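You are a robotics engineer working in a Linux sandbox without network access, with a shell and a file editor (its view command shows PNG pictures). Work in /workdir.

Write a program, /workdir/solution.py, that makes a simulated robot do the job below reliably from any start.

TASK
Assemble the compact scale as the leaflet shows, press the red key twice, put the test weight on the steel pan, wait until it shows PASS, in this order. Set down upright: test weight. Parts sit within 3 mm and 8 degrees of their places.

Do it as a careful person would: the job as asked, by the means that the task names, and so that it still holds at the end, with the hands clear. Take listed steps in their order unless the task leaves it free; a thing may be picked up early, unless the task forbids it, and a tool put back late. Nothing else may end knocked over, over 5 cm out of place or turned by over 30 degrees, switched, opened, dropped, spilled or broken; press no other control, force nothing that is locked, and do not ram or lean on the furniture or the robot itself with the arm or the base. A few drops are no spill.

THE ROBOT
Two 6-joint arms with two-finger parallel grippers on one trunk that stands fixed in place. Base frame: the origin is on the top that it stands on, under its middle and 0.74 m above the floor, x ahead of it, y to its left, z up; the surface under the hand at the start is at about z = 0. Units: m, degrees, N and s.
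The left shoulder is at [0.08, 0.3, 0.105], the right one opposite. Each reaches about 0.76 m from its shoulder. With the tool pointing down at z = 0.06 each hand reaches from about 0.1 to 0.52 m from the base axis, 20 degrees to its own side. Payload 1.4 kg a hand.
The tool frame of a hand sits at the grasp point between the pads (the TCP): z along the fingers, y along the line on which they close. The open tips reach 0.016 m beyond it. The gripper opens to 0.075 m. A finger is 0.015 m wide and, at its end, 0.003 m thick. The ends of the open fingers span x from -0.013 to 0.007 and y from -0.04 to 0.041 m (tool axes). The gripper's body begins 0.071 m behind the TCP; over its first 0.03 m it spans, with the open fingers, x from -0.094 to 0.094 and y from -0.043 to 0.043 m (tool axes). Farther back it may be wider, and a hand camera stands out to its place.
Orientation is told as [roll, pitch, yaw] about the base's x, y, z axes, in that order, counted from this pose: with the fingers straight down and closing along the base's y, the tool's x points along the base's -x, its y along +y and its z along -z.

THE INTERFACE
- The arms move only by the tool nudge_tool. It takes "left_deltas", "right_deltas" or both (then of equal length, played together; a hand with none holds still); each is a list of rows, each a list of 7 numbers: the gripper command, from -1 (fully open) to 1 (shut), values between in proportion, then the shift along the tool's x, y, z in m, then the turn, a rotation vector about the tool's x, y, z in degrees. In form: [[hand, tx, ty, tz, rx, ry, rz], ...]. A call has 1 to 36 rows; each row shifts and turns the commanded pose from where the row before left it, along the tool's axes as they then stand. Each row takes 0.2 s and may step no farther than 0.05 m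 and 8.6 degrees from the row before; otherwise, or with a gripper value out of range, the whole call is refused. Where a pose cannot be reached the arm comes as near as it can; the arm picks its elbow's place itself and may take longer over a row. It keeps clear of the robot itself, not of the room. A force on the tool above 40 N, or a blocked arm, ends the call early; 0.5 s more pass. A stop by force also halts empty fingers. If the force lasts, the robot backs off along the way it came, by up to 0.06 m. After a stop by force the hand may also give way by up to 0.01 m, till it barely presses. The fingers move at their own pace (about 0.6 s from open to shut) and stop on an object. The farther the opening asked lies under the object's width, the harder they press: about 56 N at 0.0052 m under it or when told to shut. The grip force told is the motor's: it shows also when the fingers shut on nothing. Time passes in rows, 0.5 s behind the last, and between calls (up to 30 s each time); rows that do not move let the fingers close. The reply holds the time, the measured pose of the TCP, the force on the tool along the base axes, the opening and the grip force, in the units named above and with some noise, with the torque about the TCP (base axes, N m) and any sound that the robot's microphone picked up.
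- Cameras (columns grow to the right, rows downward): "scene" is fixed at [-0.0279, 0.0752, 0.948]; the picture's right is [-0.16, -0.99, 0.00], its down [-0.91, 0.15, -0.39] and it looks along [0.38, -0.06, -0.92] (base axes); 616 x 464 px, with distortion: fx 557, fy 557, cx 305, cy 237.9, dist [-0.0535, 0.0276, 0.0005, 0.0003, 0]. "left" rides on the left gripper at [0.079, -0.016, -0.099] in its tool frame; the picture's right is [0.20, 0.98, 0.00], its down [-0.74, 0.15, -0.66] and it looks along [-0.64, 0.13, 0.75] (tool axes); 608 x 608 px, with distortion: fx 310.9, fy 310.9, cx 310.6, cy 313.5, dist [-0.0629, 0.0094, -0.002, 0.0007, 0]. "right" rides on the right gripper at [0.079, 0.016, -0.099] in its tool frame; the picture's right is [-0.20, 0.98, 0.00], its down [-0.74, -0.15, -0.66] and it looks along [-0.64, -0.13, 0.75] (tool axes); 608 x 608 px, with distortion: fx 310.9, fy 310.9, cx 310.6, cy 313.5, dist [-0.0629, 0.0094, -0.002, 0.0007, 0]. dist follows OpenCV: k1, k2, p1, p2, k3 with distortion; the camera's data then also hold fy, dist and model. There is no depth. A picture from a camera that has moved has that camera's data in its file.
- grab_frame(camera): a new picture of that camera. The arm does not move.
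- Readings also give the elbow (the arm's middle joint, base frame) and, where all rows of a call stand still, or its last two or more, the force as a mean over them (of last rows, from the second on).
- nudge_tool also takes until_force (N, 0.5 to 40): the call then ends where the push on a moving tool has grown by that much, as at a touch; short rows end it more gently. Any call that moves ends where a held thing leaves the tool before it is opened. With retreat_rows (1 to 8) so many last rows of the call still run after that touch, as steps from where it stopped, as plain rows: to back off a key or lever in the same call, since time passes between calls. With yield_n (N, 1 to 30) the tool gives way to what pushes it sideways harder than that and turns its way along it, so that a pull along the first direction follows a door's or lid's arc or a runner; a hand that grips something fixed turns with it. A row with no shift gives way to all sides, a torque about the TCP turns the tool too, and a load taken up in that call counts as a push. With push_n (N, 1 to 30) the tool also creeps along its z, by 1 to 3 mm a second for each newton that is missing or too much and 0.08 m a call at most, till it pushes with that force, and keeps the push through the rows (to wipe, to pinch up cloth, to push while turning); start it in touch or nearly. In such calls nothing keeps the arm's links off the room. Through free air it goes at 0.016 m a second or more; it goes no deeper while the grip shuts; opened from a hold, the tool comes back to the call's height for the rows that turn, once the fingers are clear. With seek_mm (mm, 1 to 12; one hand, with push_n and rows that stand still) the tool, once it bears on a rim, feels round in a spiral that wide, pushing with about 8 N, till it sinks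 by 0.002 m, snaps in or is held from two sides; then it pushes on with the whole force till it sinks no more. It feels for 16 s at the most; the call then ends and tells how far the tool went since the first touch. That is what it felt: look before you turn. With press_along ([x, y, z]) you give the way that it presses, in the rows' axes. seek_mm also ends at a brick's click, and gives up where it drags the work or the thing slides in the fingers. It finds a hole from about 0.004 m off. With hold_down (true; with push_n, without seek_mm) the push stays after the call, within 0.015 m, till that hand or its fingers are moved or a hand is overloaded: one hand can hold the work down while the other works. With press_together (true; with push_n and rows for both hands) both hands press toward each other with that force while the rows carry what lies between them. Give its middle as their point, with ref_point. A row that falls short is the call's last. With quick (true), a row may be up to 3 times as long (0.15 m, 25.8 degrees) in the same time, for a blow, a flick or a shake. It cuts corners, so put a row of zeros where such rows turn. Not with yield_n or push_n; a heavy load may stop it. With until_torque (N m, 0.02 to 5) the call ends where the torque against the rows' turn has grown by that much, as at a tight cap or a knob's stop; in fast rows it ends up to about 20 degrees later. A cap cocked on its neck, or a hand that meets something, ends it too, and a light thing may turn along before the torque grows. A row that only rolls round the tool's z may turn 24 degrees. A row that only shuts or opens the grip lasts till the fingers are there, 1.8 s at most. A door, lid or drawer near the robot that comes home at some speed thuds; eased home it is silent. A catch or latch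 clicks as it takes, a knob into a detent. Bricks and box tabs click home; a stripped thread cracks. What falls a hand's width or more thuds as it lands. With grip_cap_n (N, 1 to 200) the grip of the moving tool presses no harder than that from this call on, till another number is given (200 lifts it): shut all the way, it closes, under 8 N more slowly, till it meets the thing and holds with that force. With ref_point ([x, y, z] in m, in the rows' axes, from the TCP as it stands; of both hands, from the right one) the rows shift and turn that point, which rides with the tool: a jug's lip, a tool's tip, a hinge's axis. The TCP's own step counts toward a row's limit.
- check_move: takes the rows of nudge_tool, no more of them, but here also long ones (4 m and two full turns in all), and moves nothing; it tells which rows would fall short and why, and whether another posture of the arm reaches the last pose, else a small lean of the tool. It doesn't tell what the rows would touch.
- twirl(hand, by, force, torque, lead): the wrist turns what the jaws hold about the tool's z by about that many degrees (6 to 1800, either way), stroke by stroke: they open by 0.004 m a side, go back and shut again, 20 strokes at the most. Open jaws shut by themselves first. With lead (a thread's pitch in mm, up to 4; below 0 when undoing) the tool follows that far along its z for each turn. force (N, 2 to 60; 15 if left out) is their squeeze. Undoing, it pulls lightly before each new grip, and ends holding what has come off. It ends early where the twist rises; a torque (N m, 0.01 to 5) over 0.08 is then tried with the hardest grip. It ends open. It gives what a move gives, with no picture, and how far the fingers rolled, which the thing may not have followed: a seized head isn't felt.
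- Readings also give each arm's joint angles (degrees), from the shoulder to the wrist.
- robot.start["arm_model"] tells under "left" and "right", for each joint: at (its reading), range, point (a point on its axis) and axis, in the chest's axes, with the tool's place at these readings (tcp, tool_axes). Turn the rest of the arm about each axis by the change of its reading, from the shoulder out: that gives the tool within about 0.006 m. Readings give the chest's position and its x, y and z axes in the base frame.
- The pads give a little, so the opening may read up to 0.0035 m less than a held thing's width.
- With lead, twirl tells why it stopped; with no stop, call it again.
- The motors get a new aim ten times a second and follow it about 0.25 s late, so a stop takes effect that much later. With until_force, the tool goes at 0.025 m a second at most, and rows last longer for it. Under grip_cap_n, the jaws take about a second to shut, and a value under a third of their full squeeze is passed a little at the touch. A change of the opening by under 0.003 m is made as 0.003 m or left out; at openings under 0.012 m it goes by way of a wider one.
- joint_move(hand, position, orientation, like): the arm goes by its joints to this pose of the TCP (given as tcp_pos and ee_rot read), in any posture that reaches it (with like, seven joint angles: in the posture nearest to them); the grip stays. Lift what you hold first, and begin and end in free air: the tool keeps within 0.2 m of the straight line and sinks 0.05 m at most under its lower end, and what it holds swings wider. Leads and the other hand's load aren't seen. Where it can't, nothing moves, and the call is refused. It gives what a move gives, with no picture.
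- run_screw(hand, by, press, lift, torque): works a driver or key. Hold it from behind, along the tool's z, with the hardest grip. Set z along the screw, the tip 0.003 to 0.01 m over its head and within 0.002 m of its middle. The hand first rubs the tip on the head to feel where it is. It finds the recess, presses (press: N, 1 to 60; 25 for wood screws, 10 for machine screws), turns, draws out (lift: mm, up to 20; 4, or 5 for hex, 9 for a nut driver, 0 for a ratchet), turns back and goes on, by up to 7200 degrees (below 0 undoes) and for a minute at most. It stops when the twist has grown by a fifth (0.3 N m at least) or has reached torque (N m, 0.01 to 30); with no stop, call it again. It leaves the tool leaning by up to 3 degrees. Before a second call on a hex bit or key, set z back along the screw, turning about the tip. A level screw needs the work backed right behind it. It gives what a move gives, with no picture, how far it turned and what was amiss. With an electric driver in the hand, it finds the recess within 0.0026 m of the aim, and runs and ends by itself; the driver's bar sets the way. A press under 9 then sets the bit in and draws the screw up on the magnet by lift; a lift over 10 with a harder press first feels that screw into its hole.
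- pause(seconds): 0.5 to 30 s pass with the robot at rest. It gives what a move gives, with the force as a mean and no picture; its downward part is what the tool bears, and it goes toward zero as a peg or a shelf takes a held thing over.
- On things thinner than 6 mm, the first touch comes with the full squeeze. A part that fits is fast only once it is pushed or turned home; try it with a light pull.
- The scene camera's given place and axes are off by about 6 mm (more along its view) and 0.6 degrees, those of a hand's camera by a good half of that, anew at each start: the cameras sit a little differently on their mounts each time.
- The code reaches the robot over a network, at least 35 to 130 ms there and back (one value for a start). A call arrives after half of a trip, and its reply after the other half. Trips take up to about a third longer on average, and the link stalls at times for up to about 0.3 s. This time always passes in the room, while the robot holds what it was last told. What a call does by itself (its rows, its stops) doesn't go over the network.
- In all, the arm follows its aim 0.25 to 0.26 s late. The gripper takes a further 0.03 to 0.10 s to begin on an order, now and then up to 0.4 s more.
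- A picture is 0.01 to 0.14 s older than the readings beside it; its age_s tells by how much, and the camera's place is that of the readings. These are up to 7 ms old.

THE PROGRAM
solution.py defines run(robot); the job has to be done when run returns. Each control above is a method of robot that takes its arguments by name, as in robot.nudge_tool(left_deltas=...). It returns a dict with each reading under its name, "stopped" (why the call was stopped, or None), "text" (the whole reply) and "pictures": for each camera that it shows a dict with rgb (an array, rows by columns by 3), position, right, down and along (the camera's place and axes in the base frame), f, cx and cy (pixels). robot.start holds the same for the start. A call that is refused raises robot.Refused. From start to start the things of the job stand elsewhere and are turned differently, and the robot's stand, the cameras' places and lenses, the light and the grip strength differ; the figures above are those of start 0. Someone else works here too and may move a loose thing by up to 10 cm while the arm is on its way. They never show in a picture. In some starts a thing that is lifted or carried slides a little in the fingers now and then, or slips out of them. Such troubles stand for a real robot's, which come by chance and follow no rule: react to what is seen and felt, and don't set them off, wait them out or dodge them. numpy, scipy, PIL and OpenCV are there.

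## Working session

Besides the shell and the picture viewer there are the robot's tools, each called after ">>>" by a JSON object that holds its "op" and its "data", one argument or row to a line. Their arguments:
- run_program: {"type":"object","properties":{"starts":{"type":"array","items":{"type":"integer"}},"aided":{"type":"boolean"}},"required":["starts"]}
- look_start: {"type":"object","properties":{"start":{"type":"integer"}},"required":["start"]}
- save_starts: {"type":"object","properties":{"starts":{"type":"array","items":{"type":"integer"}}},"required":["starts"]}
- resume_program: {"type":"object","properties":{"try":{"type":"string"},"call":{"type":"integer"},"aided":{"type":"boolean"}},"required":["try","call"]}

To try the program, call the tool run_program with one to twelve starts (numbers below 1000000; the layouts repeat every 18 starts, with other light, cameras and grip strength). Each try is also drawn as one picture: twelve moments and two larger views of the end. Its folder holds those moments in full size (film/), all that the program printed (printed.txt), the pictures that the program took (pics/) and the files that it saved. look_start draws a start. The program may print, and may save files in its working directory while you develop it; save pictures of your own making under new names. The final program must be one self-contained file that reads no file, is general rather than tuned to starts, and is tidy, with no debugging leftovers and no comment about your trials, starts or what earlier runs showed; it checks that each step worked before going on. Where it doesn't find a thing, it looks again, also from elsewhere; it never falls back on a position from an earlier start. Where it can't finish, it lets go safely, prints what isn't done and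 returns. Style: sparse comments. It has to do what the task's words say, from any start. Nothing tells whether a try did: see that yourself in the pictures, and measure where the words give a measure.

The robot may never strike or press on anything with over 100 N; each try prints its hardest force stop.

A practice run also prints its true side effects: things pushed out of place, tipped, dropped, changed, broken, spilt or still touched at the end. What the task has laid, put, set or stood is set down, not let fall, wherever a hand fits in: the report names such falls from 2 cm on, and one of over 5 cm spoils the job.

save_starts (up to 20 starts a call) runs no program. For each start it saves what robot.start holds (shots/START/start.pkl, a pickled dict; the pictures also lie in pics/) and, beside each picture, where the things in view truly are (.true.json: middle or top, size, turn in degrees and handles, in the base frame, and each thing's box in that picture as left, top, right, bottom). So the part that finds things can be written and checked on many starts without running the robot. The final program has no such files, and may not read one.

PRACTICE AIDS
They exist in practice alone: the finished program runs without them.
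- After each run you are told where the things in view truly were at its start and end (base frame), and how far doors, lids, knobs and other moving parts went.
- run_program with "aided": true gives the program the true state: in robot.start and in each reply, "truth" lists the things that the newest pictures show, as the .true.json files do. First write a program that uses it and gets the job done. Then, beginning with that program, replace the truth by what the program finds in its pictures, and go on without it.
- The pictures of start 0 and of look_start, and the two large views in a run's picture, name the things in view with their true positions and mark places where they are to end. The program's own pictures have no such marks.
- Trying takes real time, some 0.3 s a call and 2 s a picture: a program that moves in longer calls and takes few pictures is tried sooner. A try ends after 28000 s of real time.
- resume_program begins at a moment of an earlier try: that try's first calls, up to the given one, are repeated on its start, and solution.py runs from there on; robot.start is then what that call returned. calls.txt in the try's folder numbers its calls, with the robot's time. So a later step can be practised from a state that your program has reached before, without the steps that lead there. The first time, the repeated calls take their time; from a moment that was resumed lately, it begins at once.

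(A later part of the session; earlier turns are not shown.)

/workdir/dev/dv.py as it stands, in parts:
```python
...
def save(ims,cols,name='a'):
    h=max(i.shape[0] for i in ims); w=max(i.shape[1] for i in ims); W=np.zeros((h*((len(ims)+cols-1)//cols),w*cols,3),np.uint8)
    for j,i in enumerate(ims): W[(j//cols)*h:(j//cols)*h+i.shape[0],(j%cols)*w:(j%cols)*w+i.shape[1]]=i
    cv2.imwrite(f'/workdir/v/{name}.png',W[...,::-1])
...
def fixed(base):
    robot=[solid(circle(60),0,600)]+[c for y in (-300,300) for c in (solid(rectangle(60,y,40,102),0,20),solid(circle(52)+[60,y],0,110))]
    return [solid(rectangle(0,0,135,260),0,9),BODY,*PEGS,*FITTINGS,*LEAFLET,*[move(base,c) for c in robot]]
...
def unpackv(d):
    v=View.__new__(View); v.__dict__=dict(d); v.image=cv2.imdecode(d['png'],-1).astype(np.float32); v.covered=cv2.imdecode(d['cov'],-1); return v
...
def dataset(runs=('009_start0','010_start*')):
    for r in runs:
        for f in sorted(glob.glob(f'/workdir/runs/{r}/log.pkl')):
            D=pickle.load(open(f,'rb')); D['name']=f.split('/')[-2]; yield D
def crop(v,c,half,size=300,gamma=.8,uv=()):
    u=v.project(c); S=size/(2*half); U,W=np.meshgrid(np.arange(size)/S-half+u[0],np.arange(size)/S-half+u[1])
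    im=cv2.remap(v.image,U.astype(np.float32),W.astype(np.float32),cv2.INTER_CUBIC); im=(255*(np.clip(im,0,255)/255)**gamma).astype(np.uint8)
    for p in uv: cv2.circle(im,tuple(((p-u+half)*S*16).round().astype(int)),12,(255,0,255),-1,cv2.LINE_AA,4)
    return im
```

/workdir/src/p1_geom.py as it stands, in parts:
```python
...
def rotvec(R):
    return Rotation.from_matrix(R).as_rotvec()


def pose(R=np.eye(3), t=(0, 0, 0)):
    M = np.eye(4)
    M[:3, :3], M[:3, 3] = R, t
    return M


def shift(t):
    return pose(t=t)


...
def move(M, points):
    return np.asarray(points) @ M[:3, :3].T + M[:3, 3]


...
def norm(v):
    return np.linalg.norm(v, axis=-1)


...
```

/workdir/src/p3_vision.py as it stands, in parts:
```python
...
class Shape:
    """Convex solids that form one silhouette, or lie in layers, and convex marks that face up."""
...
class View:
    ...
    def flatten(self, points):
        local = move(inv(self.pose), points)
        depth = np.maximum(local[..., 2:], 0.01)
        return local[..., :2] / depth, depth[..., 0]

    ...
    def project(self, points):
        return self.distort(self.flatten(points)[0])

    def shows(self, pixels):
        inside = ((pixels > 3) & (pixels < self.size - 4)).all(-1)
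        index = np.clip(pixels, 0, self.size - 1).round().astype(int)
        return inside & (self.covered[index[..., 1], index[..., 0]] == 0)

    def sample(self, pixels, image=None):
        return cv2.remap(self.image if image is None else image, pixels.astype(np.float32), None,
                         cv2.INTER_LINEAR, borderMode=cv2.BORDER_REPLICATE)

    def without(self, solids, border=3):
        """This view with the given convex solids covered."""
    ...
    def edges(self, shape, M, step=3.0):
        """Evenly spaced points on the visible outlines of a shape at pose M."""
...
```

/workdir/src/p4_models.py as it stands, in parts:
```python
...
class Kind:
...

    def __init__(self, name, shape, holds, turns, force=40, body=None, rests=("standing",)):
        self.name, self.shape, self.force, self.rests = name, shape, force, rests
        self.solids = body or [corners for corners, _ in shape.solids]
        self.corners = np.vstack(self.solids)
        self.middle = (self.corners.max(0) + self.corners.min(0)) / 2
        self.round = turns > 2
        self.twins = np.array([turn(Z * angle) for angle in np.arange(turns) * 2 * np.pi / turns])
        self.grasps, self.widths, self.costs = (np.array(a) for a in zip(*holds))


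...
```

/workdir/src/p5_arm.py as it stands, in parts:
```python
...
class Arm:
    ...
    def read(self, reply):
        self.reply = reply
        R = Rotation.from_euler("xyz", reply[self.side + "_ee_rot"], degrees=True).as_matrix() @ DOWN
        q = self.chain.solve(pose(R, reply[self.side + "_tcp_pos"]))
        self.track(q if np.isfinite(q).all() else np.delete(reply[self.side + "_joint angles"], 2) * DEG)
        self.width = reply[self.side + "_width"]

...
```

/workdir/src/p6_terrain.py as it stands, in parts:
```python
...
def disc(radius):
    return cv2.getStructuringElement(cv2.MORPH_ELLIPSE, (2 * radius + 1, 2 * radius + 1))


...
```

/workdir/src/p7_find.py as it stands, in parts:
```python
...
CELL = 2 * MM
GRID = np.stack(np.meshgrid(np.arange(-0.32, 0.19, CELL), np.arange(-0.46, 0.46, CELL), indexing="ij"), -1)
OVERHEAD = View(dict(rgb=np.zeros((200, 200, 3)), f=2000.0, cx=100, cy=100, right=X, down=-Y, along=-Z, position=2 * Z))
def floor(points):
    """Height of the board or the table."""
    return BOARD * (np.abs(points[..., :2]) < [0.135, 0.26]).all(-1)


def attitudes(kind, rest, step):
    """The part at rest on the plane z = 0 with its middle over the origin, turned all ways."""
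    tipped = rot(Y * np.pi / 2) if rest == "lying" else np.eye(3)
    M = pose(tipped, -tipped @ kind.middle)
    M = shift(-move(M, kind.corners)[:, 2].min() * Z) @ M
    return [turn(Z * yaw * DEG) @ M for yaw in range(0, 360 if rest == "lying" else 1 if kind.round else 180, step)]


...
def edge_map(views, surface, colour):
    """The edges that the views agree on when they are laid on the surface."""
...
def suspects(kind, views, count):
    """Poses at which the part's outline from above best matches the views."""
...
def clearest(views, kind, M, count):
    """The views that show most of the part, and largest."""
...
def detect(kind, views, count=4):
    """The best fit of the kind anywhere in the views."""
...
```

```bash
cd /workdir; cat src/p6_terrain.py src/p7_find.py; cat dev/load.py dev/dv.py dev/d1.py dev/t1.py; cat solution.py
```

```text
# ---------------------------------------------------------------- free space

class Terrain:
    """Heights of all that stands on the table, in cells of one millimetre."""

    CORNER, CELLS = np.array([-0.5, -0.7]), (900, 1400)
    WIDENINGS = (1, 3, 9)

    def __init__(self, solids):
        self.heights = np.zeros(self.CELLS, np.float32)
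        for corners in sorted(solids, key=lambda c: c[:, 2].max()):
            hull = cv2.convexHull(((corners[:, :2] - self.CORNER)[:, ::-1] * 8 / MM).round().astype(np.int32))
            cv2.fillConvexPoly(self.heights, hull, float(corners[:, 2].max()), cv2.LINE_8, 3)
        self.widened = [cv2.dilate(self.heights, disc(r)) for r in self.WIDENINGS]

    def cells(self, points):
        index = np.clip((points[..., :2] - self.CORNER) / MM + 0.5, 0, np.array(self.CELLS) - 1).astype(int)
        return index[..., 0], index[..., 1]

    def gaps(self, poses, points):
        """For each pose and each widening, how high the lowest of the points stays."""
        gaps = [np.zeros((0, len(self.widened)))]
        for first in range(0, len(poses), 500):
            M = poses[first:first + 500]
            placed = points @ M[:, :3, :3].transpose(0, 2, 1) + M[:, None, :3, 3]
            cells = self.cells(placed)
            gaps.append(np.stack([(placed[..., 2] - heights[cells]).min(1) for heights in self.widened], 1))
        return np.vstack(gaps)

    def risk(self, poses, points):
        gaps = self.gaps(poses, points)
        return np.where(gaps[:, 0] < 0.3 * MM, np.inf, (gaps[:, 1:] < 0.3 * MM) @ [2.0, 0.7])


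def disc(radius):
    return cv2.getStructuringElement(cv2.MORPH_ELLIPSE, (2 * radius + 1, 2 * radius + 1))


def leanings(tilts, step):
    """Rotations by the given angles about level axes, all round."""
    axes = circle(1, 360 // step)
    return [np.eye(3)] + [rot([*axis * tilt * DEG, 0]) for tilt in tilts for axis in axes]


def strain(arm, tools):
    """How near its limits the arm is at each tool pose; infinite out of reach."""
    q = arm.joints(tools)
    margin = arm.chain.margin(q) / DEG
    stretch = np.nan_to_num(q[..., 2] / DEG)
    return np.where((margin > 2) & (stretch > 22), np.maximum(0, 1 - margin / 10) + np.maximum(0, 2 - stretch / 25), np.inf)


def raised(arm, M, height, inward):
    """Joint angles above the pose M, leaning outward and drawing in no more than needed."""
    out = unit((M[:3, 3] - arm.foot[:3, 3]) * [1, 1, 0])
    options = sorted(itertools.product(range(0, 45, 4), np.arange(inward, 0.15, 0.02)), key=lambda o: o[0] + 250 * o[1])
    tools = np.array([pose(rot(np.cross(out, Z) * lean * DEG) @ M[:3, :3], M[:3, 3] + height * Z - pull * out)
                      for lean, pull in options])
    q = arm.joints(tools)
    good = np.flatnonzero(arm.chain.margin(q) > 1.5 * DEG)
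    return q[good[0]] if len(good) else None


def route(arm, goal, terrain, points):
    """Joint angles that lead to the goal with the tool's points well above the terrain, or None."""
    start = arm.tool
    needed = min(15 * MM, *terrain.gaps(np.array([start, goal]), points)[:, 2] - 2 * MM)
    low = min(start[2, 3], goal[2, 3])
    for inward, rise in itertools.product((0, 0.06), (0, 0.025, 0.05, 0.08, 0.12)):
        way = [raised(arm, M, max(0, low + rise - M[2, 3]), inward) for M in (start, goal)] + [arm.joints(goal)]
        if any(q is None for q in way):
            continue
        path = [np.linspace(a, b, int(np.abs(b - a).max() / DEG / 1.2) + 2) for a, b in zip([arm.q] + way, way)]
        gaps = [terrain.gaps(np.array([arm.fix @ arm.place(q) for q in leg]), points)[:, 2].min() for leg in path]
        if min(gaps) >= needed and gaps[1] >= 10 * MM and arm.allows(way):
            return way
    return None


def vantages(arm, point, distance, terrain, earlier=(), slant=15):
    """Tool poses, best first, from which the camera sees the point from a new direction."""
    ray = arm.camera[:3, :3] @ unit(np.array([0, -0.42, 1]))
    R = np.array([lean @ rot(Z * yaw * DEG) @ DOWN for lean in leanings((15, 30), 45) for yaw in range(0, 360, 20)])
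    sights = R @ ray
    tools = np.tile(np.eye(4), (len(R), 1, 1))
    tools[:, :3, :3], tools[:, :3, 3] = R, point - distance * sights - R @ arm.camera[:3, 3]
    cost = strain(arm, tools) + ((np.arccos(-sights[:, 2]) / DEG - slant) / 12) ** 2 + 5 * (1 + R[:, 2, 2])
    cost += np.nan_to_num(np.abs(arm.joints(tools) - arm.q).max(1)) / 2
    for view in earlier:
        apart = np.arccos(np.clip(sights @ unit(point - view.pose[:3, 3]), -1, 1))
        turned = np.arccos(np.clip(R @ arm.camera[:3, 0] @ view.pose[:3, 0], -1, 1))
        cost += 6 * np.maximum(0, 1 - apart / (45 * DEG)) + 2 * np.maximum(0, 1 - turned / (60 * DEG))
    cost[terrain.gaps(tools, skin(arm.opening, arm.side))[:, 2] < 12 * MM] = np.inf
    return [tools[k] for k in np.argsort(cost)[:40:4] if np.isfinite(cost[k])]


# ---------------------------------------------------------------- finding parts

CELL = 2 * MM
GRID = np.stack(np.meshgrid(np.arange(-0.32, 0.19, CELL), np.arange(-0.46, 0.46, CELL), indexing="ij"), -1)
OVERHEAD = View(dict(rgb=np.zeros((200, 200, 3)), f=2000.0, cx=100, cy=100, right=X, down=-Y, along=-Z, position=2 * Z))


def floor(points):
    """Height of the board or the table."""
    return BOARD * (np.abs(points[..., :2]) < [0.135, 0.26]).all(-1)


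def attitudes(kind, rest, step):
    """The part at rest on the plane z = 0 with its middle over the origin, turned all ways."""
    tipped = rot(Y * np.pi / 2) if rest == "lying" else np.eye(3)
    M = pose(tipped, -tipped @ kind.middle)
    M = shift(-move(M, kind.corners)[:, 2].min() * Z) @ M
    return [turn(Z * yaw * DEG) @ M for yaw in range(0, 360 if rest == "lying" else 1 if kind.round else 180, step)]


def directions(gradient, blind):
    """Edges as complex numbers; where their sign is unknown, at the double angle."""
    return gradient ** 2 / (np.abs(gradient) + 1e-9) if blind else gradient


def edge_map(views, surface, colour):
    """The edges that the views agree on when they are laid on the surface."""
    points = np.dstack([GRID, surface])
    total, weights = np.zeros(surface.shape, complex), np.zeros(surface.shape)
    for view in views:
        pixels, sight = view.project(points), view.pose[:3, 3] - points
        seen = cv2.erode((view.shows(pixels) & (norm(view.flatten(points)[0]) < 1.5)).astype(np.uint8), disc(1))
        weight = seen * sight[..., 2] ** 3 / norm(sight) ** 5
        image = view.sample(pixels, cv2.GaussianBlur(view.image, (0, 0), 1.0))
        fall = -(cv2.Sobel(image, -1, 0, 1) + 1j * cv2.Sobel(image, -1, 1, 0)) / 4
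        fall = fall @ colour if colour.any() else directions(fall @ np.c_[LIGHT, GREEN], True).sum(-1)
        total += weight * fall / (np.abs(fall) + 15)
        weights += weight
    return total / (weights + 1.0)


def suspects(kind, views, count):
    """Poses at which the part's outline from above best matches the views."""
    colour, found = kind.shape.solids[0][1], []
    for rest in kind.rests:
        poses = attitudes(kind, rest, 10)
        top = move(poses[0], kind.corners)[:, 2].max()
        height = top / 2 if rest == "lying" else max(top - 7 * MM, 0.8 * top) if kind is not PAN else top
        field = edge_map(views, cv2.GaussianBlur(floor(GRID), (0, 0), 6) + height, colour)
        responses = []
        for M in poses:
            edges = OVERHEAD.edges(Shape(kind.shape.solids), M, 1.0)
            sign = np.sign(edges.colours @ colour) if colour.any() else 1
            kernel = np.zeros((61, 61), complex)
            cells = (move(M, edges.points)[:, :2] / CELL).round().astype(int) + 30
            np.add.at(kernel, tuple(cells.T), directions(edges.normals @ [1, -1j], not colour.any()) * sign / len(cells))
            responses.append(sum(cv2.filter2D(np.float32(part(field)), -1, np.float32(part(kernel)))
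                                 for part in (np.real, np.imag)))
        best = cv2.GaussianBlur(np.max(responses, 0), (0, 0), 0.8)
        for i, j in np.argwhere((best == cv2.dilate(best, disc(7))) & (best > 0.05)):
            found.append((best[i, j], shift([*GRID[i, j], 0]) @ poses[np.argmax([r[i, j] for r in responses])]))
    return [M for _, M in sorted(found, key=lambda f: -f[0])[:count]]


def restings(kind, M):
    """Ways in which a part that is seen from above like M may rest on the board, the table or both."""
    middle, corners = move(M, kind.middle), move(M, kind.corners)
    heights = floor(corners)
    poses = [shift(Z * height) @ M for height in np.unique(heights)[::-1]]
    if len(poses) > 1:
        beyond = np.abs(middle[:2]) - [0.135, 0.26]
        out = np.eye(3)[beyond.argmax()] * np.sign(middle[beyond.argmax()])
        overhang = ((corners - middle) @ out).max() + beyond.max()
        lean = rot(np.cross(Z, out) * np.arcsin(min(BOARD / max(overhang, MM), 0.6)))
        edge = (middle - out * beyond.max()) * [1, 1, 0]
        poses.append(pose(lean, edge + BOARD * Z) @ shift(-edge) @ M)
    return poses


def clearest(views, kind, M, count):
    """The views that show most of the part, and largest."""
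    points = move(M, kind.corners[::len(kind.corners) // 24 + 1])
    sights = [view.pose[:3, 3] - points.mean(0) for view in views]
    merits = [view.shows(view.project(points)).mean() ** 2 * (norm(view.flatten(points)[0]).max() < 1.5)
              * sight[2] / norm(sight) ** 2 for view, sight in zip(views, sights)]
    return [views[k] for k in np.argsort(merits)[::-1][:count] if merits[k] > 0.3 * max(merits) > 0]


def measure(kind, views, M, radii=(8, 6, 4, 3, 2, 2)):
    """Fits a resting part to the views."""
    about = adjoint(inv(M) @ shift(move(M, kind.middle)))
    return fit(kind.shape, views, M, about @ spread([4, 4, 8], [5, 5, 2.5]) @ about.T, radii)


def detect(kind, views, count=4):
    """The best fit of the kind anywhere in the views."""
    best = Fit(np.eye(4), 0.0, 0, None)
    for seen in suspects(kind, views, count):
        for M in restings(kind, seen):
            chosen = clearest(views, kind, M, 4)
            if chosen:
                found = measure(kind, chosen, M, (7, 6, 5, 4, 3, 2, 2))
                if found.score > best.score and found.count > 25:
                    best = found
    return best

import glob,numpy as np
np.set_printoptions(suppress=True,linewidth=200)
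for _f in sorted(glob.glob('/workdir/src/p*.py')):
    exec(compile(open(_f).read(),_f,'exec'))
from load import *
from t1 import find_scale
import pickle,time
def ori(arm,p,yaw,tilt,az=None):
    f=arm.foot[:3,3]
    az=np.arctan2(p[1]-f[1],p[0]-f[0]) if az is None else az*DEG
    return pose(rot(tilt*DEG*np.array([np.sin(az),-np.cos(az),0]))@rot(yaw*DEG*Z)@DOWN,p)
def go(arm,p,yaw,tilt,az=None):
    arm.fix=np.eye(4); q=arm.joints(ori(arm,np.array(p,float),yaw,tilt,az))
    if arm.chain.margin(q)<2*DEG: print('UNREACH',arm.side,p,yaw,tilt); return False
    if not arm.allows([q]): print('SELF',p,yaw,tilt); return False
    return arm.run([q,q])
def pack(v,**k):
    return dict(pic=dict(rgb=v.image.astype(np.uint8),f=v.focal[0],fy=v.focal[1],cx=v.centre[0],cy=v.centre[1],dist=v.dist,position=v.pose[:3,3],right=v.pose[:3,0],down=v.pose[:3,1],along=v.pose[:3,2]),side=v.arm.side,joints=v.joints,tool=v.pose@inv(v.arm.camera),width=v.arm.width,**k)
def setup(robot,L):
    f=find_scale(View(robot.start['pictures']['scene'])); S=f.pose; base=inv(pose(rot(Z*rotvec(S[:3,:3])[2]),S[:3,3]*[1,1,0]))
    arms=[Arm(robot,s,base) for s in SIDES]; park=[a.q.copy() for a in arms]
    for a,sg,pk in zip(arms,(1,-1),park):
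        for p,yaw,tilt,az in (((0,.04,.135),-80,20,-40),((-.04,-.0,.12),-140,15,-70),((0,-.02,.11),-30,25,-60),((.03,.03,.135),40,25,0),((.05,0,.11),10,10,-40),((0,0,.11),-90,25,-100)):
            if go(a,[p[0],p[1]*sg,p[2]],yaw*sg,tilt,az*sg):
                v=a.look(); before=v.pose; t=time.time(); ok=a.register(v); d=log(inv(before@inv(a.camera))@v.pose@inv(a.camera))
                print(a.side,ok,round(v.score,2),(d[:3]/DEG).round(2),(d[3:]/MM).round(1),round(time.time()-t,1)); L.append(pack(v,tag='cal'))
        a.run([pk])
    return arms,park
def unpack(l): return View(l['pic'])
def dots(v,uv,S=2,col=(255,0,255),im=None,gamma=1.0,r=10):
    if im is None: im=cv2.resize((255*(v.image/255)**gamma).astype(np.uint8),None,fx=S,fy=S,interpolation=cv2.INTER_CUBIC)
    for u in uv: cv2.circle(im,tuple(((u+.5)*S*16-8).round().astype(int)),r,col,-1,cv2.LINE_AA,4)
    return im
def save(ims,cols,name='a'):
    h=max(i.shape[0] for i in ims); w=max(i.shape[1] for i in ims); W=np.zeros((h*((len(ims)+cols-1)//cols),w*cols,3),np.uint8)
    for j,i in enumerate(ims): W[(j//cols)*h:(j//cols)*h+i.shape[0],(j%cols)*w:(j%cols)*w+i.shape[1]]=i
    cv2.imwrite(f'/workdir/v/{name}.png',W[...,::-1])
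def ortho(v,M,u0,u1,v0,v1,res,gamma=1.0,grid=10):
    """picture of plane z=0 of frame M; columns x, rows y (mm)"""
    U,V=np.meshgrid(np.arange(u0,u1,res),np.arange(v0,v1,res)); im=v.sample(v.project(move(M,np.stack([U,V,0*U],-1)*MM)))
    im=(255*(im/255)**gamma).astype(np.uint8)
    if grid:
      for u in range(int(np.ceil(u0/grid))*grid,u1,grid):
        for w in range(int(np.ceil(v0/grid))*grid,v1,grid):
            cv2.circle(im,(int(round((u-u0)/res)),int(round((w-v0)/res))),2 if u==0 or w==0 else 1,(255,0,0) if u==0 or w==0 else (255,255,0),-1)
    return im
def loadviews(f):
    out=[]
    for d in pickle.load(open(f,'rb')):
        v=View.__new__(View); v.__dict__=d; out.append(v)
    return out
def stack(Vs,M,u0,u1,v0,v1,res,gamma=1.0,grid=10,maxd=9):
    U,V=np.meshgrid(np.arange(u0,u1,res),np.arange(v0,v1,res)); P=move(M,np.stack([U,V,0*U],-1)*MM); A=[]
    for v in Vs:
        uv=v.project(P); ok=v.shows(uv)&(v.flatten(P)[1]<maxd)&(v.flatten(P)[1]>.03)
        if ok.mean()>.05: im=v.sample(uv).astype(np.float16); im[~ok]=np.nan; A.append(im)
    A=np.sort(np.array(A),0); n=np.isfinite(A).sum(0); im=np.nan_to_num(np.take_along_axis(A,(n//2)[None],0)[0]).astype(np.float32)
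    im=(255*(im/255)**gamma).astype(np.uint8)
    for u in range(int(np.ceil(u0/grid))*grid,u1,grid):
        for w in range(int(np.ceil(v0/grid))*grid,v1,grid):
            cv2.circle(im,(int(round((u-u0)/res)),int(round((w-v0)/res))),2 if u%(5*grid)==0 and w%(5*grid)==0 else 1,(255,0,0) if u%(5*grid)==0 or w%(5*grid)==0 else (255,255,0),-1)
    return im
def fixed(base):
    robot=[solid(circle(60),0,600)]+[c for y in (-300,300) for c in (solid(rectangle(60,y,40,102),0,20),solid(circle(52)+[60,y],0,110))]
    return [solid(rectangle(0,0,135,260),0,9),BODY,*PEGS,*FITTINGS,*LEAFLET,*[move(base,c) for c in robot]]
def visit(arm,tools,terrain):
    arm.fix=np.eye(4)
    for M in tools:
        way=route(arm,M,terrain,skin(arm.opening,arm.side))
        if way is not None:
            arm.run(way+[way[-1]]); return True
    return False
def packv(v,**k):
    d={a:b for a,b in v.__dict__.items() if a not in('arm','image','covered')}; d['side']=v.arm.side; d['camera']=v.arm.camera
    d['png']=cv2.imencode('.png',v.image.astype(np.uint8))[1]; d['cov']=cv2.imencode('.png',v.covered)[1]; d.update(k); return d
def unpackv(d):
    v=View.__new__(View); v.__dict__=dict(d); v.image=cv2.imdecode(d['png'],-1).astype(np.float32); v.covered=cv2.imdecode(d['cov'],-1); return v
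import glob
def dataset(runs=('009_start0','010_start*')):
    for r in runs:
        for f in sorted(glob.glob(f'/workdir/runs/{r}/log.pkl')):
            D=pickle.load(open(f,'rb')); D['name']=f.split('/')[-2]; yield D
def crop(v,c,half,size=300,gamma=.8,uv=()):
    u=v.project(c); S=size/(2*half); U,W=np.meshgrid(np.arange(size)/S-half+u[0],np.arange(size)/S-half+u[1])
    im=cv2.remap(v.image,U.astype(np.float32),W.astype(np.float32),cv2.INTER_CUBIC); im=(255*(np.clip(im,0,255)/255)**gamma).astype(np.uint8)
    for p in uv: cv2.circle(im,tuple(((p-u+half)*S*16).round().astype(int)),12,(255,0,255),-1,cv2.LINE_AA,4)
    return im
from dv import *
KN={'pan guard':GUARD,'battery cover':COVER,'pan support':SUPPORT,'dust seal':SEAL,'penlight battery':BATTERY,'bubble level':LEVEL,'steel pan':PAN,'test weight':WEIGHT}
import sys
for D in dataset(*[sys.argv[1:]]*(len(sys.argv)>1)):
    V=[unpackv(d).without([BODY,*FITTINGS,solid(rectangle(300,0,150,300),0,1)]) for d in D['V'] if d['tag']!='close']; print(D['name'],end=': '); t0=time.time()
    for name in ('pan guard','battery cover','pan support','dust seal','penlight battery','penlight battery','bubble level','steel pan','test weight'):
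        k=KN[name]; r=detect(k,V); c=move(r.pose,k.middle)
        t=min([t for t in D['things'] if t['name']==name],key=lambda t:norm(t['centre']-D['S']-c)); e=(c-t['centre']+D['S'])/MM
        tilt=np.arccos(r.pose[2,2])/DEG; tilt=abs(90-tilt) if k is BATTERY else tilt
        V=[v.without([move(r.pose,s) for s in k.solids],2) for v in V]
        print(f"{name.split()[1][:3]} {r.score:.2f} {norm(e):.1f}"+(f" t{tilt:.0f}/{t['tilt']}" if tilt>3 or t['tilt']>3 else ''),end=' | ')
    print(round(time.time()-t0))
    print('      second:',[ (n.split()[1][:3],round(float(detect(k,V).score),2)) for n,k in KN.items()])
from load import *
import pickle,json,time
from PIL import Image
def find_scale(view):
    poses=[shift([x,y,0])@turn(Z*a*DEG) for x in (.28,.38) for y in (-.15,0,.15) for a in (-4,0,4)]
    tries=[fit(SCALE,[view],M,spread(1,10),(4,3,3,2,2)) for _,M in view.scan(SCALE,poses,45,1.5)[:3]]
    return max(tries,key=lambda r:r.score)
if __name__=='__main__':
  for s in range(18):
    st=pickle.load(open(f'../shots/{s}/start.pkl','rb')); v=View(st['pictures']['scene']); t=time.time()
    S=[t for t in json.load(open(f'../shots/{s}/pics/000_scene.true.json'))['things'] if t['name']=='compact scale'][0]['centre']
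    f=find_scale(v); print(s,round(f.score,2),f.count,((f.pose[:3,3]-[S[0],S[1],0])/MM).round(1),(rotvec(f.pose[:3,:3])/DEG).round(1),round(time.time()-t,2))
import sys; sys.path.insert(0,'/workdir/dev')
from dv import *
def run(robot):
    t0=time.time(); inn=[]
    S=find_scale(View(robot.start['pictures']['scene'])).pose; base=inv(pose(rot(Z*rotvec(S[:3,:3])[2]),S[:3,3]*[1,1,0]))
    arms=[Arm(robot,s,base) for s in SIDES]; T=Terrain(fixed(base)+[solid(rectangle(-30,0,230,420),0,72)]); views=[]; truth=[t for t in robot.start['truth']]
    T2=Terrain(fixed(base)); park=[a.tool for a in arms]; parkq=[a.q.copy() for a in arms]
    for a,sg,pq in zip(arms,(1,-1),parkq):
        mine=[]
        for x,d in ((0,.26),(-.02,.21),(.02,.2),(-.03,.19),(0,.19)):
            if visit(a,vantages(a,np.array([x,0,.03]),d,T,mine,20),T):
                v=a.look(); ok=a.register(v); v.tag='cal'; views.append(v); mine.append(v)
                if not ok: print('CAL',v.score)
            else: print('no cal view')
        for x,y in ((-.15,.06),(-.12,.25),(.04,.28),(.04,.14),(-.05,.17)):
            if visit(a,vantages(a,np.array([x,y*sg,.01]),.25,T,slant=10),T):
                v=a.look(); b4=v.pose; ok=a.register(v); v.tag='survey'; views.append(v); inn.append(round(norm(b4[:3,3]-v.pose[:3,3])/MM,1) if ok else -1)
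            else: print('no view',x,y*sg)
        a.run([pq])
    tr=robot.grab_frame(camera='scene')['truth']; seen={}
    for t in truth+tr:
        if 'centre' in t: seen[t['name'],tuple(np.round(t['centre'],2))]=t
    Sc=np.array([t['centre'] for t in seen.values() if t['name']=='compact scale'][0])*[1,1,0]
    things=[t for t in seen.values() if t['name'] in('penlight battery','battery cover','bubble level','dust seal','pan guard','pan support','steel pan','test weight')]
    T3=Terrain(fixed(base)+[solid(circle(t['size'][1]*700)+(t['centre']-Sc)[:2]*1000,0,t['foot_top_z'][1]*1000) for t in things])
    for a,sg,pq in zip(arms,(1,-1),parkq):
        for t in things:
            c=t['centre']-Sc
            if (t['centre'][1]>0)!=(sg>0): continue
            mine=[]
            for k in range(2):
                if visit(a,vantages(a,c,.165+max(0,c[2]-.02)*1.5,T3,mine,28),T3):
                    v=a.look(); v.tag='close'; v.thing=t; mine.append(v)
                else: print('no close',t['name'],k)
            views+=mine
        a.run([raised(a,a.tool,.06,0),pq])
    for v in views: v.pose=v.arm.predict(v.joints)[0]
    tr=robot.grab_frame(camera='scene')['truth']
    pickle.dump(dict(V=[packv(v) for v in views],things=things,end=tr,S=Sc,base=base),open('log.pkl','wb')); print(len(things),len(views),round(time.time()-t0),[len(a.sightings) for a in arms],*inn)
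```

View /workdir/start0/pics/000_scene.png

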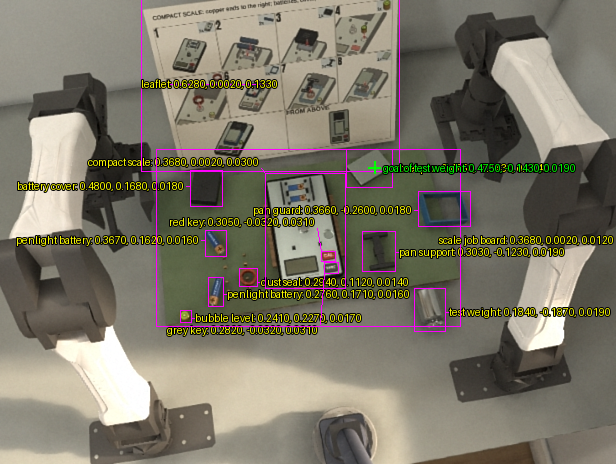

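```bash
cd /workdir/dev; cat d2.py; cat > q1.py <<'E'
from dv import *
import sys
D=next(dataset([sys.argv[1]]))
V=[unpackv(d) for d in D['V'] if d['tag']=='survey']
save([cv2.resize(v.image.astype(np.uint8),None,fx=.66,fy=.66,interpolation=cv2.INTER_AREA) for v in V],4)
for t in D['things']: print(t['name'],((t['centre']-D['S'])/MM).round(1),t['tilt'],t.get('turn'),t['size'])
E
python3 q1.py 010_start4
```

```text
from dv import *
D=list(dataset(['010_start4']))[0]
V=[unpackv(d).without([BODY,*FITTINGS,solid(rectangle(300,0,150,300),0,1)]) for d in D['V'] if d['tag']!='close']
ims=[]
for k,h in ((COVER,.0146),(WEIGHT,.019),(LEVEL,.008)):
    f=edge_map(V,cv2.GaussianBlur(floor(GRID),(0,0),6)+h,k.shape.solids[0][1])
    hsv=np.dstack([np.angle(f)%(2*np.pi)*90/np.pi,np.full(f.shape,200),np.clip(np.abs(f)*400,0,255)]).astype(np.uint8); im=cv2.resize(cv2.cvtColor(hsv,cv2.COLOR_HSV2RGB),None,fx=2,fy=2)
    for n,M in enumerate(suspects(k,V,5)):
        P=(move(M,k.corners)[:,:2]-GRID[0,0])/CELL*2; cv2.polylines(im,[cv2.convexHull(P[:,::-1].astype(np.int32))],True,(255,255,255)); cv2.putText(im,str(n),tuple(P[0,::-1].astype(int)),0,.5,(255,255,255))
    ims.append(im)
ims.append(stack(V,shift([0,0,.02]),-320,190,-460,460,1.0,1,1000).transpose(1,0,2))
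save(ims,2)
dust seal [-141.  154.   11.] 29 None [0.03, 0.03, 0.009]
steel pan [  39. -109.   14.] 0 None [0.049, 0.072, 0.01]
pan guard [  78. -269.   17.] 9 None [0.06, 0.083, 0.018]
penlight battery [-124.   69.   16.] 0 None [0.05, 0.014, 0.014]
penlight battery [-47. 237.  16.] 0 None [0.05, 0.014, 0.014]
battery cover [116. 185.  18.] 0 None [0.063, 0.049, 0.018]
bubble level [-128.  210.   17.] 0 None [0.016, 0.016, 0.015]
pan support [ -56. -140.   16.] 0 None [0.044, 0.067, 0.014]
test weight [ -82. -315.   19.] 90 None [0.038, 0.038, 0.066]
```

View /workdir/v/a.png

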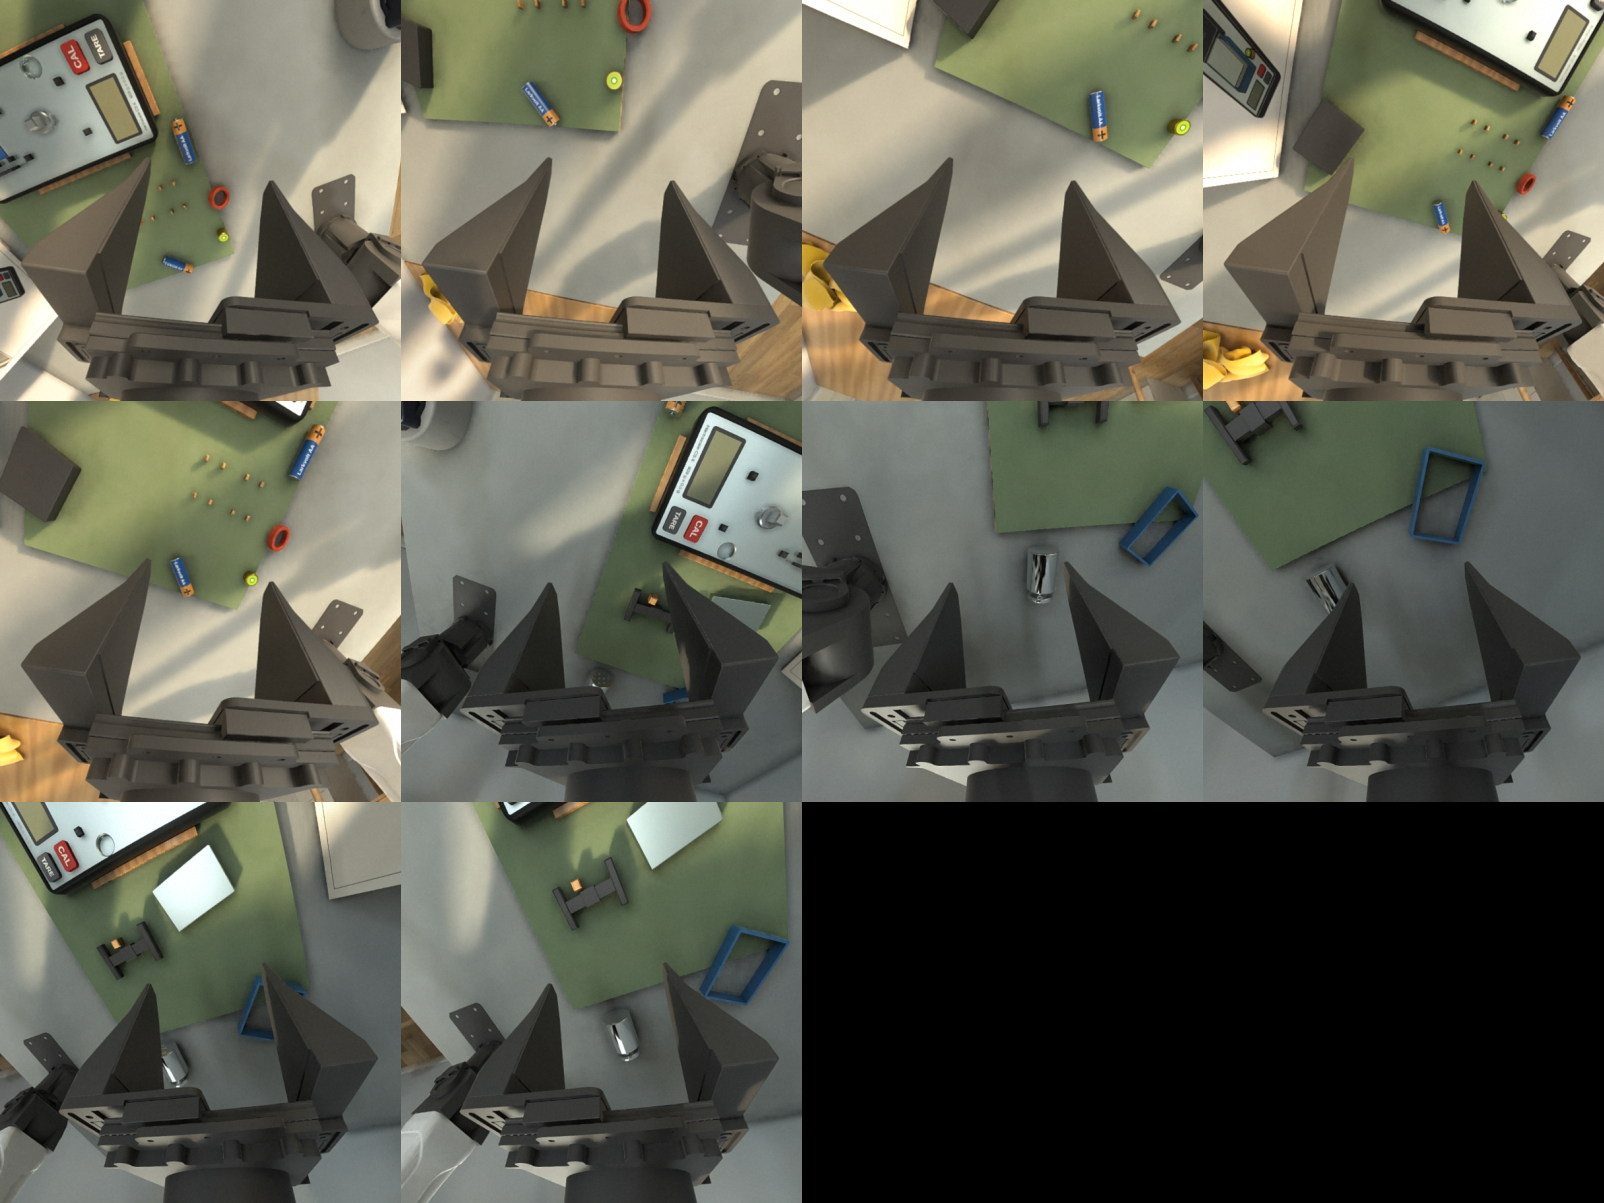

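```bash
cd /workdir/dev; cat > q2.py <<'E'
from dv import *
D=next(dataset(['010_start4']))
V=[unpackv(d).without([BODY,*FITTINGS]) for d in D['V'] if d['tag']!='close']
for k,name in ((COVER,'battery cover'),(SUPPORT,'pan support')):
    t=[t for t in D['things'] if t['name']==name][0]; print(name,((t['centre']-D['S'])/MM).round(0),{a:b for a,b in t.items() if a not in('centre',)})
    M=attitudes(k,'standing',10)[3]
    e=OVERHEAD.edges(Shape(k.shape.solids),M,1.0); print(len(e.points), (move(M,e.points)[::20]/MM).round(0), e.normals[::20].round(2))
    for M in suspects(k,V,5): print((move(M,k.middle)/MM).round(0), (rotvec(M[:3,:3])/DEG).round(0))
E
python3 q2.py
```

```text
battery cover [116. 185.  18.] {'name': 'battery cover', 'size': [0.063, 0.049, 0.018], 'yaw': 70.0, 'tilt': 0, 'foot_top_z': [0.009, 0.027]}
222 [[ 39.  -5.  18.]
 [ 22. -15.  18.]
 [  5. -25.  18.]
 [-12. -35.  18.]
 [-23. -22.  18.]
 [-33.  -5.  18.]
 [-32.  10.  18.]
 [-14.  20.  18.]
 [  3.  30.  18.]
 [ 18.  31.  18.]
 [ 28.  14.  18.]
 [ 38.  -3.  18.]] [[ 1.    0.07]
 [ 0.5   0.87]
 [ 0.5   0.87]
 [ 0.5   0.87]
 [-0.87  0.5 ]
 [-0.87  0.5 ]
 [-0.5  -0.87]
 [-0.5  -0.87]
 [-0.5  -0.87]
 [ 0.87 -0.5 ]
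 [ 0.87 -0.5 ]
 [ 0.87 -0.5 ]]
[ -50. -136.    9.] [0. 0. 0.]
[-292.  280.    9.] [ 0.  0. 90.]
[-292.  306.    9.] [ 0.  0. 90.]
[112. 176.   9.] [  0.   0. 160.]
[120. 196.   9.] [  0.   0. 160.]
pan support [ -56. -140.   16.] {'name': 'pan support', 'size': [0.044, 0.067, 0.014], 'yaw': 93.0, 'tilt': 0, 'foot_top_z': [0.009, 0.023]}
297 [[ 10.  -3.  14.]
 [-10.   3.  14.]
 [  7. -25.  13.]
 [-10.   6.  13.]
 [ -5.  22.  13.]
 [ 12.  -9.  13.]
 [ 29. -22.  12.]
 [ 12. -32.  12.]
 [ -4. -37.  12.]
 [  7. -26.   5.]
 [ 34. -14.  12.]
 [ -7.  26.   5.]
 [-34.  15.  12.]
 [-22.  26.  12.]
 [ -5.  36.  12.]] [[ 0.5   0.87]
 [-0.5  -0.87]
 [-0.87  0.5 ]
 [-0.87  0.5 ]
 [ 0.87 -0.5 ]
 [ 0.87 -0.5 ]
 [ 0.5   0.87]
 [ 0.5   0.87]
 [-0.87  0.5 ]
 [-0.5  -0.87]
 [ 0.87 -0.5 ]
 [ 0.5   0.87]
 [-0.87  0.5 ]
 [-0.5  -0.87]
 [-0.5  -0.87]]
[ 42. -76.   7.] [  0.   0. 100.]
[ -52. -134.    7.] [  0.   0. 100.]
[ -52. -150.    7.] [ 0.  0. 90.]
[-114.   70.    7.] [0. 0. 0.]
[  30. -110.    7.] [ 0.  0. 10.]
```

```bash
cd /workdir; python3 - <<'E'
import re
s=open('src/p7_find.py').read()
a=s.index('def directions'); b=s.index('def restings')
new='''def edge_map(views, heights, colour):
    """Outward normals, as complex numbers, of the outlines that the views agree on.

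    A view sees the foot of a wall that faces it, and the top of one that faces away.
    """
    total, weights = np.zeros(GRID.shape[:2], complex), np.ones(GRID.shape[:2])
    for view, (height, facing) in itertools.product(views, zip(heights, (1, -1))):
        points = np.dstack([GRID, GROUND + height])
        pixels, sight = view.project(points), view.pose[:3, 3] - points
        seen = cv2.erode((view.shows(pixels) & (norm(view.flatten(points)[0]) < 1.5)).astype(np.uint8), disc(1))
        weight = seen * sight[..., 2] ** 3 / norm(sight) ** 5
        image = view.sample(pixels, cv2.GaussianBlur(view.image, (0, 0), 1.0))
        fall = -(cv2.Sobel(image, -1, 0, 1) + 1j * cv2.Sobel(image, -1, 1, 0)) / 4
        fall = fall @ colour if colour.any() else np.sqrt(((fall @ np.c_[LIGHT, GREEN]) ** 2).sum(-1))
        toward = facing * np.sign((fall * np.conj(sight @ [1, 1j, 0])).real)
        total += weight * fall / (np.abs(fall) + 15) * (toward > 0 if colour.any() else toward)
        weights += weight / 2
    return total / weights


def suspects(kind, views, count):
    """Poses at which the part's outline from above best matches the views."""
    colour, found = kind.shape.solids[0][1], []
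    for rest in kind.rests:
        poses = attitudes(kind, rest, 10)
        heights = move(poses[0], kind.shape.solids[0][0])[:, 2]
        field = edge_map(views, [heights.mean()] * 2 if rest == "lying" else [heights.min(), heights.max()], colour)
        responses = []
        for M in poses:
            edges = OVERHEAD.edges(Shape(kind.shape.solids), M, 1.0)
            sign = np.sign(edges.colours @ colour) if colour.any() else 1
            kernel = np.zeros((61, 61), complex)
            cells = (move(M, edges.points)[:, :2] / CELL).round().astype(int) + 30
            np.add.at(kernel, tuple(cells.T), edges.normals @ [1, -1j] * sign / len(cells))
            responses.append(sum(cv2.filter2D(np.float32(part(field)), -1, np.float32(part(kernel)))
                                 for part in (np.real, np.imag)))
        best = cv2.GaussianBlur(np.max(responses, 0), (0, 0), 0.8)
        peaks = np.argwhere((best == cv2.dilate(best, disc(7))) & (best > 0.05))
        for i, j in sorted(peaks, key=lambda peak: -best[tuple(peak)])[:count]:
            found.append(shift([*GRID[i, j], 0]) @ poses[np.argmax([r[i, j] for r in responses])])
    return found


'''
s=s[:a]+new+s[b:]
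s=s.replace('''def attitudes(''','''GROUND = cv2.GaussianBlur(floor(GRID), (0, 0), 5)


def attitudes(''')
open('src/p7_find.py','w').write(s)
E
cd dev; sed -i 's/V=\[unpackv(d).without(\[BODY,\*FITTINGS,solid(rectangle(300,0,150,300),0,1)\])/V=[unpackv(d).without(fixed(D["base"])[1:],1)/; s/for name in (.pan guard.*):/for name in ("penlight battery","penlight battery","pan guard","dust seal","pan support","battery cover","steel pan","bubble level","test weight"):/' d1.py; python3 d1.py
```

```text
009_start0: bat 0.87 0.9 | bat 0.81 0.9 | gua 0.91 0.6 t13/13 | sea 0.63 0.8 t10/0 | sup 0.73 1.2 | cov 0.94 0.2 | pan 0.00 180.4 | lev 0.91 0.2 | wei 0.00 264.1 t0/90 | 20
      second: [('gua', 0.0), ('cov', 0.48), ('sup', 0.68), ('sea', 0.0), ('bat', 0.0), ('lev', 0.0), ('pan', 0.0), ('wei', 0.0)]
010_start11: bat 0.82 1.3 | bat 0.59 0.7 t2/146 | gua 0.91 2.0 t12/12 | sea 0.92 1.4 | sup 0.82 1.4 | cov 0.95 0.5 | pan 0.00 138.5 | lev 0.84 0.6 | wei 0.10 405.5 t5/0 | 20
      second: [('gua', 0.0), ('cov', 0.51), ('sup', 0.25), ('sea', 0.0), ('bat', 0.25), ('lev', 0.29), ('pan', 0.0), ('wei', 0.0)]
010_start14: bat 0.84 0.9 | bat 0.83 0.6 | gua 0.93 1.8 | sea 0.88 0.5 | sup 0.30 436.1 | cov 0.29 436.8 t5/0 | pan 0.00 161.6 | lev 0.85 0.5 | wei 0.18 381.7 | 22
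      second: [('gua', 0.0), ('cov', 0.49), ('sup', 0.26), ('sea', 0.0), ('bat', 0.29), ('lev', 0.21), ('pan', 0.0), ('wei', 0.31)]
010_start15: bat 0.84 3.5 | bat 0.61 0.4 | gua 0.95 1.8 t13/13 | sea 0.88 3.2 | sup 0.79 1.2 t11/12 | cov 1.00 3.7 | pan 0.00 104.5 | lev 0.63 1.6 | wei 0.33 336.5 | 20
      second: [('gua', 0.0), ('cov', 0.48), ('sup', 0.43), ('sea', 0.0), ('bat', 0.0), ('lev', 0.0), ('pan', 0.0), ('wei', 0.42)]
010_start4: bat 0.86 0.7 | bat 0.79 0.9 | gua 0.91 1.5 t9/9 | sea 0.93 0.3 t28/29 | sup 0.30 6.3 | cov 0.94 0.4 | pan 0.00 116.1 | lev 0.84 0.6 t3/0 | wei 0.00 325.8 t0/90 | 20
      second: [('gua', 0.0), ('cov', 0.35), ('sup', 0.38), ('sea', 0.0), ('bat', 0.52), ('lev', 0.41), ('pan', 0.0), ('wei', 0.0)]
010_start5: bat 0.85 1.5 t0/146 | bat 0.83 0.7 | gua 0.95 1.6 | sea 0.88 1.1 t21/23 | sup 0.77 1.9 | cov 0.95 1.7 t10/10 | pan 0.00 162.4 | lev 0.34 2.2 t90/90 | wei 0.43 390.8 t6/0 | 22
      second: [('gua', 0.21), ('cov', 0.29), ('sup', 0.22), ('sea', 0.0), ('bat', 0.0), ('lev', 0.25), ('pan', 0.0), ('wei', 0.0)]
010_start6: bat 0.86 0.6 | bat 0.73 1.0 t15/15 | gua 0.94 1.5 | sea 0.79 0.8 | sup 0.86 1.9 t11/11 | cov 0.89 530.6 | pan 0.00 145.1 | lev 0.43 2.9 t88/90 | wei 0.10 131.4 t3/0 | 26
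      second: [('gua', 0.0), ('cov', 0.98), ('sup', 0.6), ('sea', 0.0), ('bat', 0.0), ('lev', 0.23), ('pan', 0.0), ('wei', 0.11)]
```

```bash
cd /workdir; python3 - <<'E'
s=open('src/p7_find.py').read()
s=s.replace('''        fall = fall @ colour if colour.any() else np.sqrt(((fall @ np.c_[LIGHT, GREEN]) ** 2).sum(-1))
        toward = facing * np.sign((fall * np.conj(sight @ [1, 1j, 0])).real)
        total += weight * fall / (np.abs(fall) + 15) * (toward > 0 if colour.any() else toward)
''','''        if colour.any():
            fall = fall @ colour
            fall *= facing * (fall * np.conj(sight @ [1, 1j, 0])).real > 0
        else:
            fall = unsigned(fall @ np.c_[LIGHT, GREEN]).sum(-1)
        total += weight * fall / (np.abs(fall) + 15)
''')
s=s.replace('''def edge_map(''','''def unsigned(normals):
    return normals ** 2 / (np.abs(normals) + 1e-9)


def edge_map(''')
s=s.replace('''            sign = np.sign(edges.colours @ colour) if colour.any() else 1
''','''            normals = edges.normals @ [1, -1j]
            normals = normals * np.sign(edges.colours @ colour) if colour.any() else unsigned(normals)
''').replace("edges.normals @ [1, -1j] * sign / len(cells)","normals / len(cells)")
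open('src/p7_find.py','w').write(s)
E
cd dev; cat > q3.py <<'E'
from dv import *
KN={'pan guard':GUARD,'battery cover':COVER,'pan support':SUPPORT,'dust seal':SEAL,'penlight battery':BATTERY,'bubble level':LEVEL,'steel pan':PAN,'test weight':WEIGHT}
ims=[]
for run,name in (('010_start14','pan support'),('010_start14','battery cover'),('010_start6','battery cover'),('010_start4','pan support')):
    D=next(dataset([run])); k=KN[name]
    V=[unpackv(d).without(fixed(D['base'])[1:],1) for d in D['V'] if d['tag']!='close']
    t=[t for t in D['things'] if t['name']==name][0]; c=t['centre']-D['S']; print(run,name,(c/MM).round(),t['yaw'],t['tilt'])
    for M in suspects(k,V,4): print('  ',(move(M,k.middle)/MM).round(0), (rotvec(M[:3,:3])/DEG).round(0))
    r=detect(k,V); print((move(r.pose,k.middle)/MM).round(0),r.score,r.count)
    for P,M in ((c,shift(c-k.middle)),(move(r.pose,k.middle),r.pose)):
        ch=clearest(V,k,M,3)
        for j in range(3):
            if j<len(ch):
                v=ch[j]; w=copy.copy(v); w.image=v.image*(1-.4*v.covered[...,None]*np.array([0,1,1],np.float32)); ims.append(crop(w,P,70,250,.7,v.edges(k.shape,r.pose).pixels))
            else: ims.append(np.zeros((250,250,3),np.uint8))
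save(ims,6)
E
python3 q3.py
```

```text
010_start14 pan support [ -46. -175.   16.] -154.0 0
   [128. 224.   7.] [  0.   0. 160.]
   [108. 232.   7.] [  0.   0. 160.]
   [ -50. -182.    7.] [ 0.  0. 20.]
   [ 88. 240.   7.] [  0.   0. 160.]
[ -46. -176.   17.] 0.6959183673469388 341
010_start14 battery cover [106. 231.  18.] -112.0 0
   [108. 232.   9.] [ 0.  0. 70.]
   [ -44. -180.    9.] [  0.   0. 110.]
   [-106.  244.    9.] [0. 0. 0.]
   [186. 170.   9.] [ 0.  0. 90.]
[106. 232.  18.] 0.9144385026737968 171
010_start6 battery cover [118. 148.  18.] -105.0 0
   [-258. -226.    9.] [0. 0. 0.]
   [-150. -246.    9.] [  0.   0. 140.]
   [114. 150.   9.] [ 0.  0. 70.]
   [186. -88.   9.] [ 0.  0. 90.]
[118. 148.  19.] 0.9845360824742269 191
010_start4 pan support [ -56. -140.   16.] 93.0 0
   [ 98. 192.   7.] [  0.   0. 160.]
   [ -52. -146.    7.] [ 0.  0. 90.]
   [-114.   70.    7.] [0. 0. 0.]
   [114. 188.   7.] [  0.   0. 160.]
[114. 187.  12.] 0.33658536585365856 138
```

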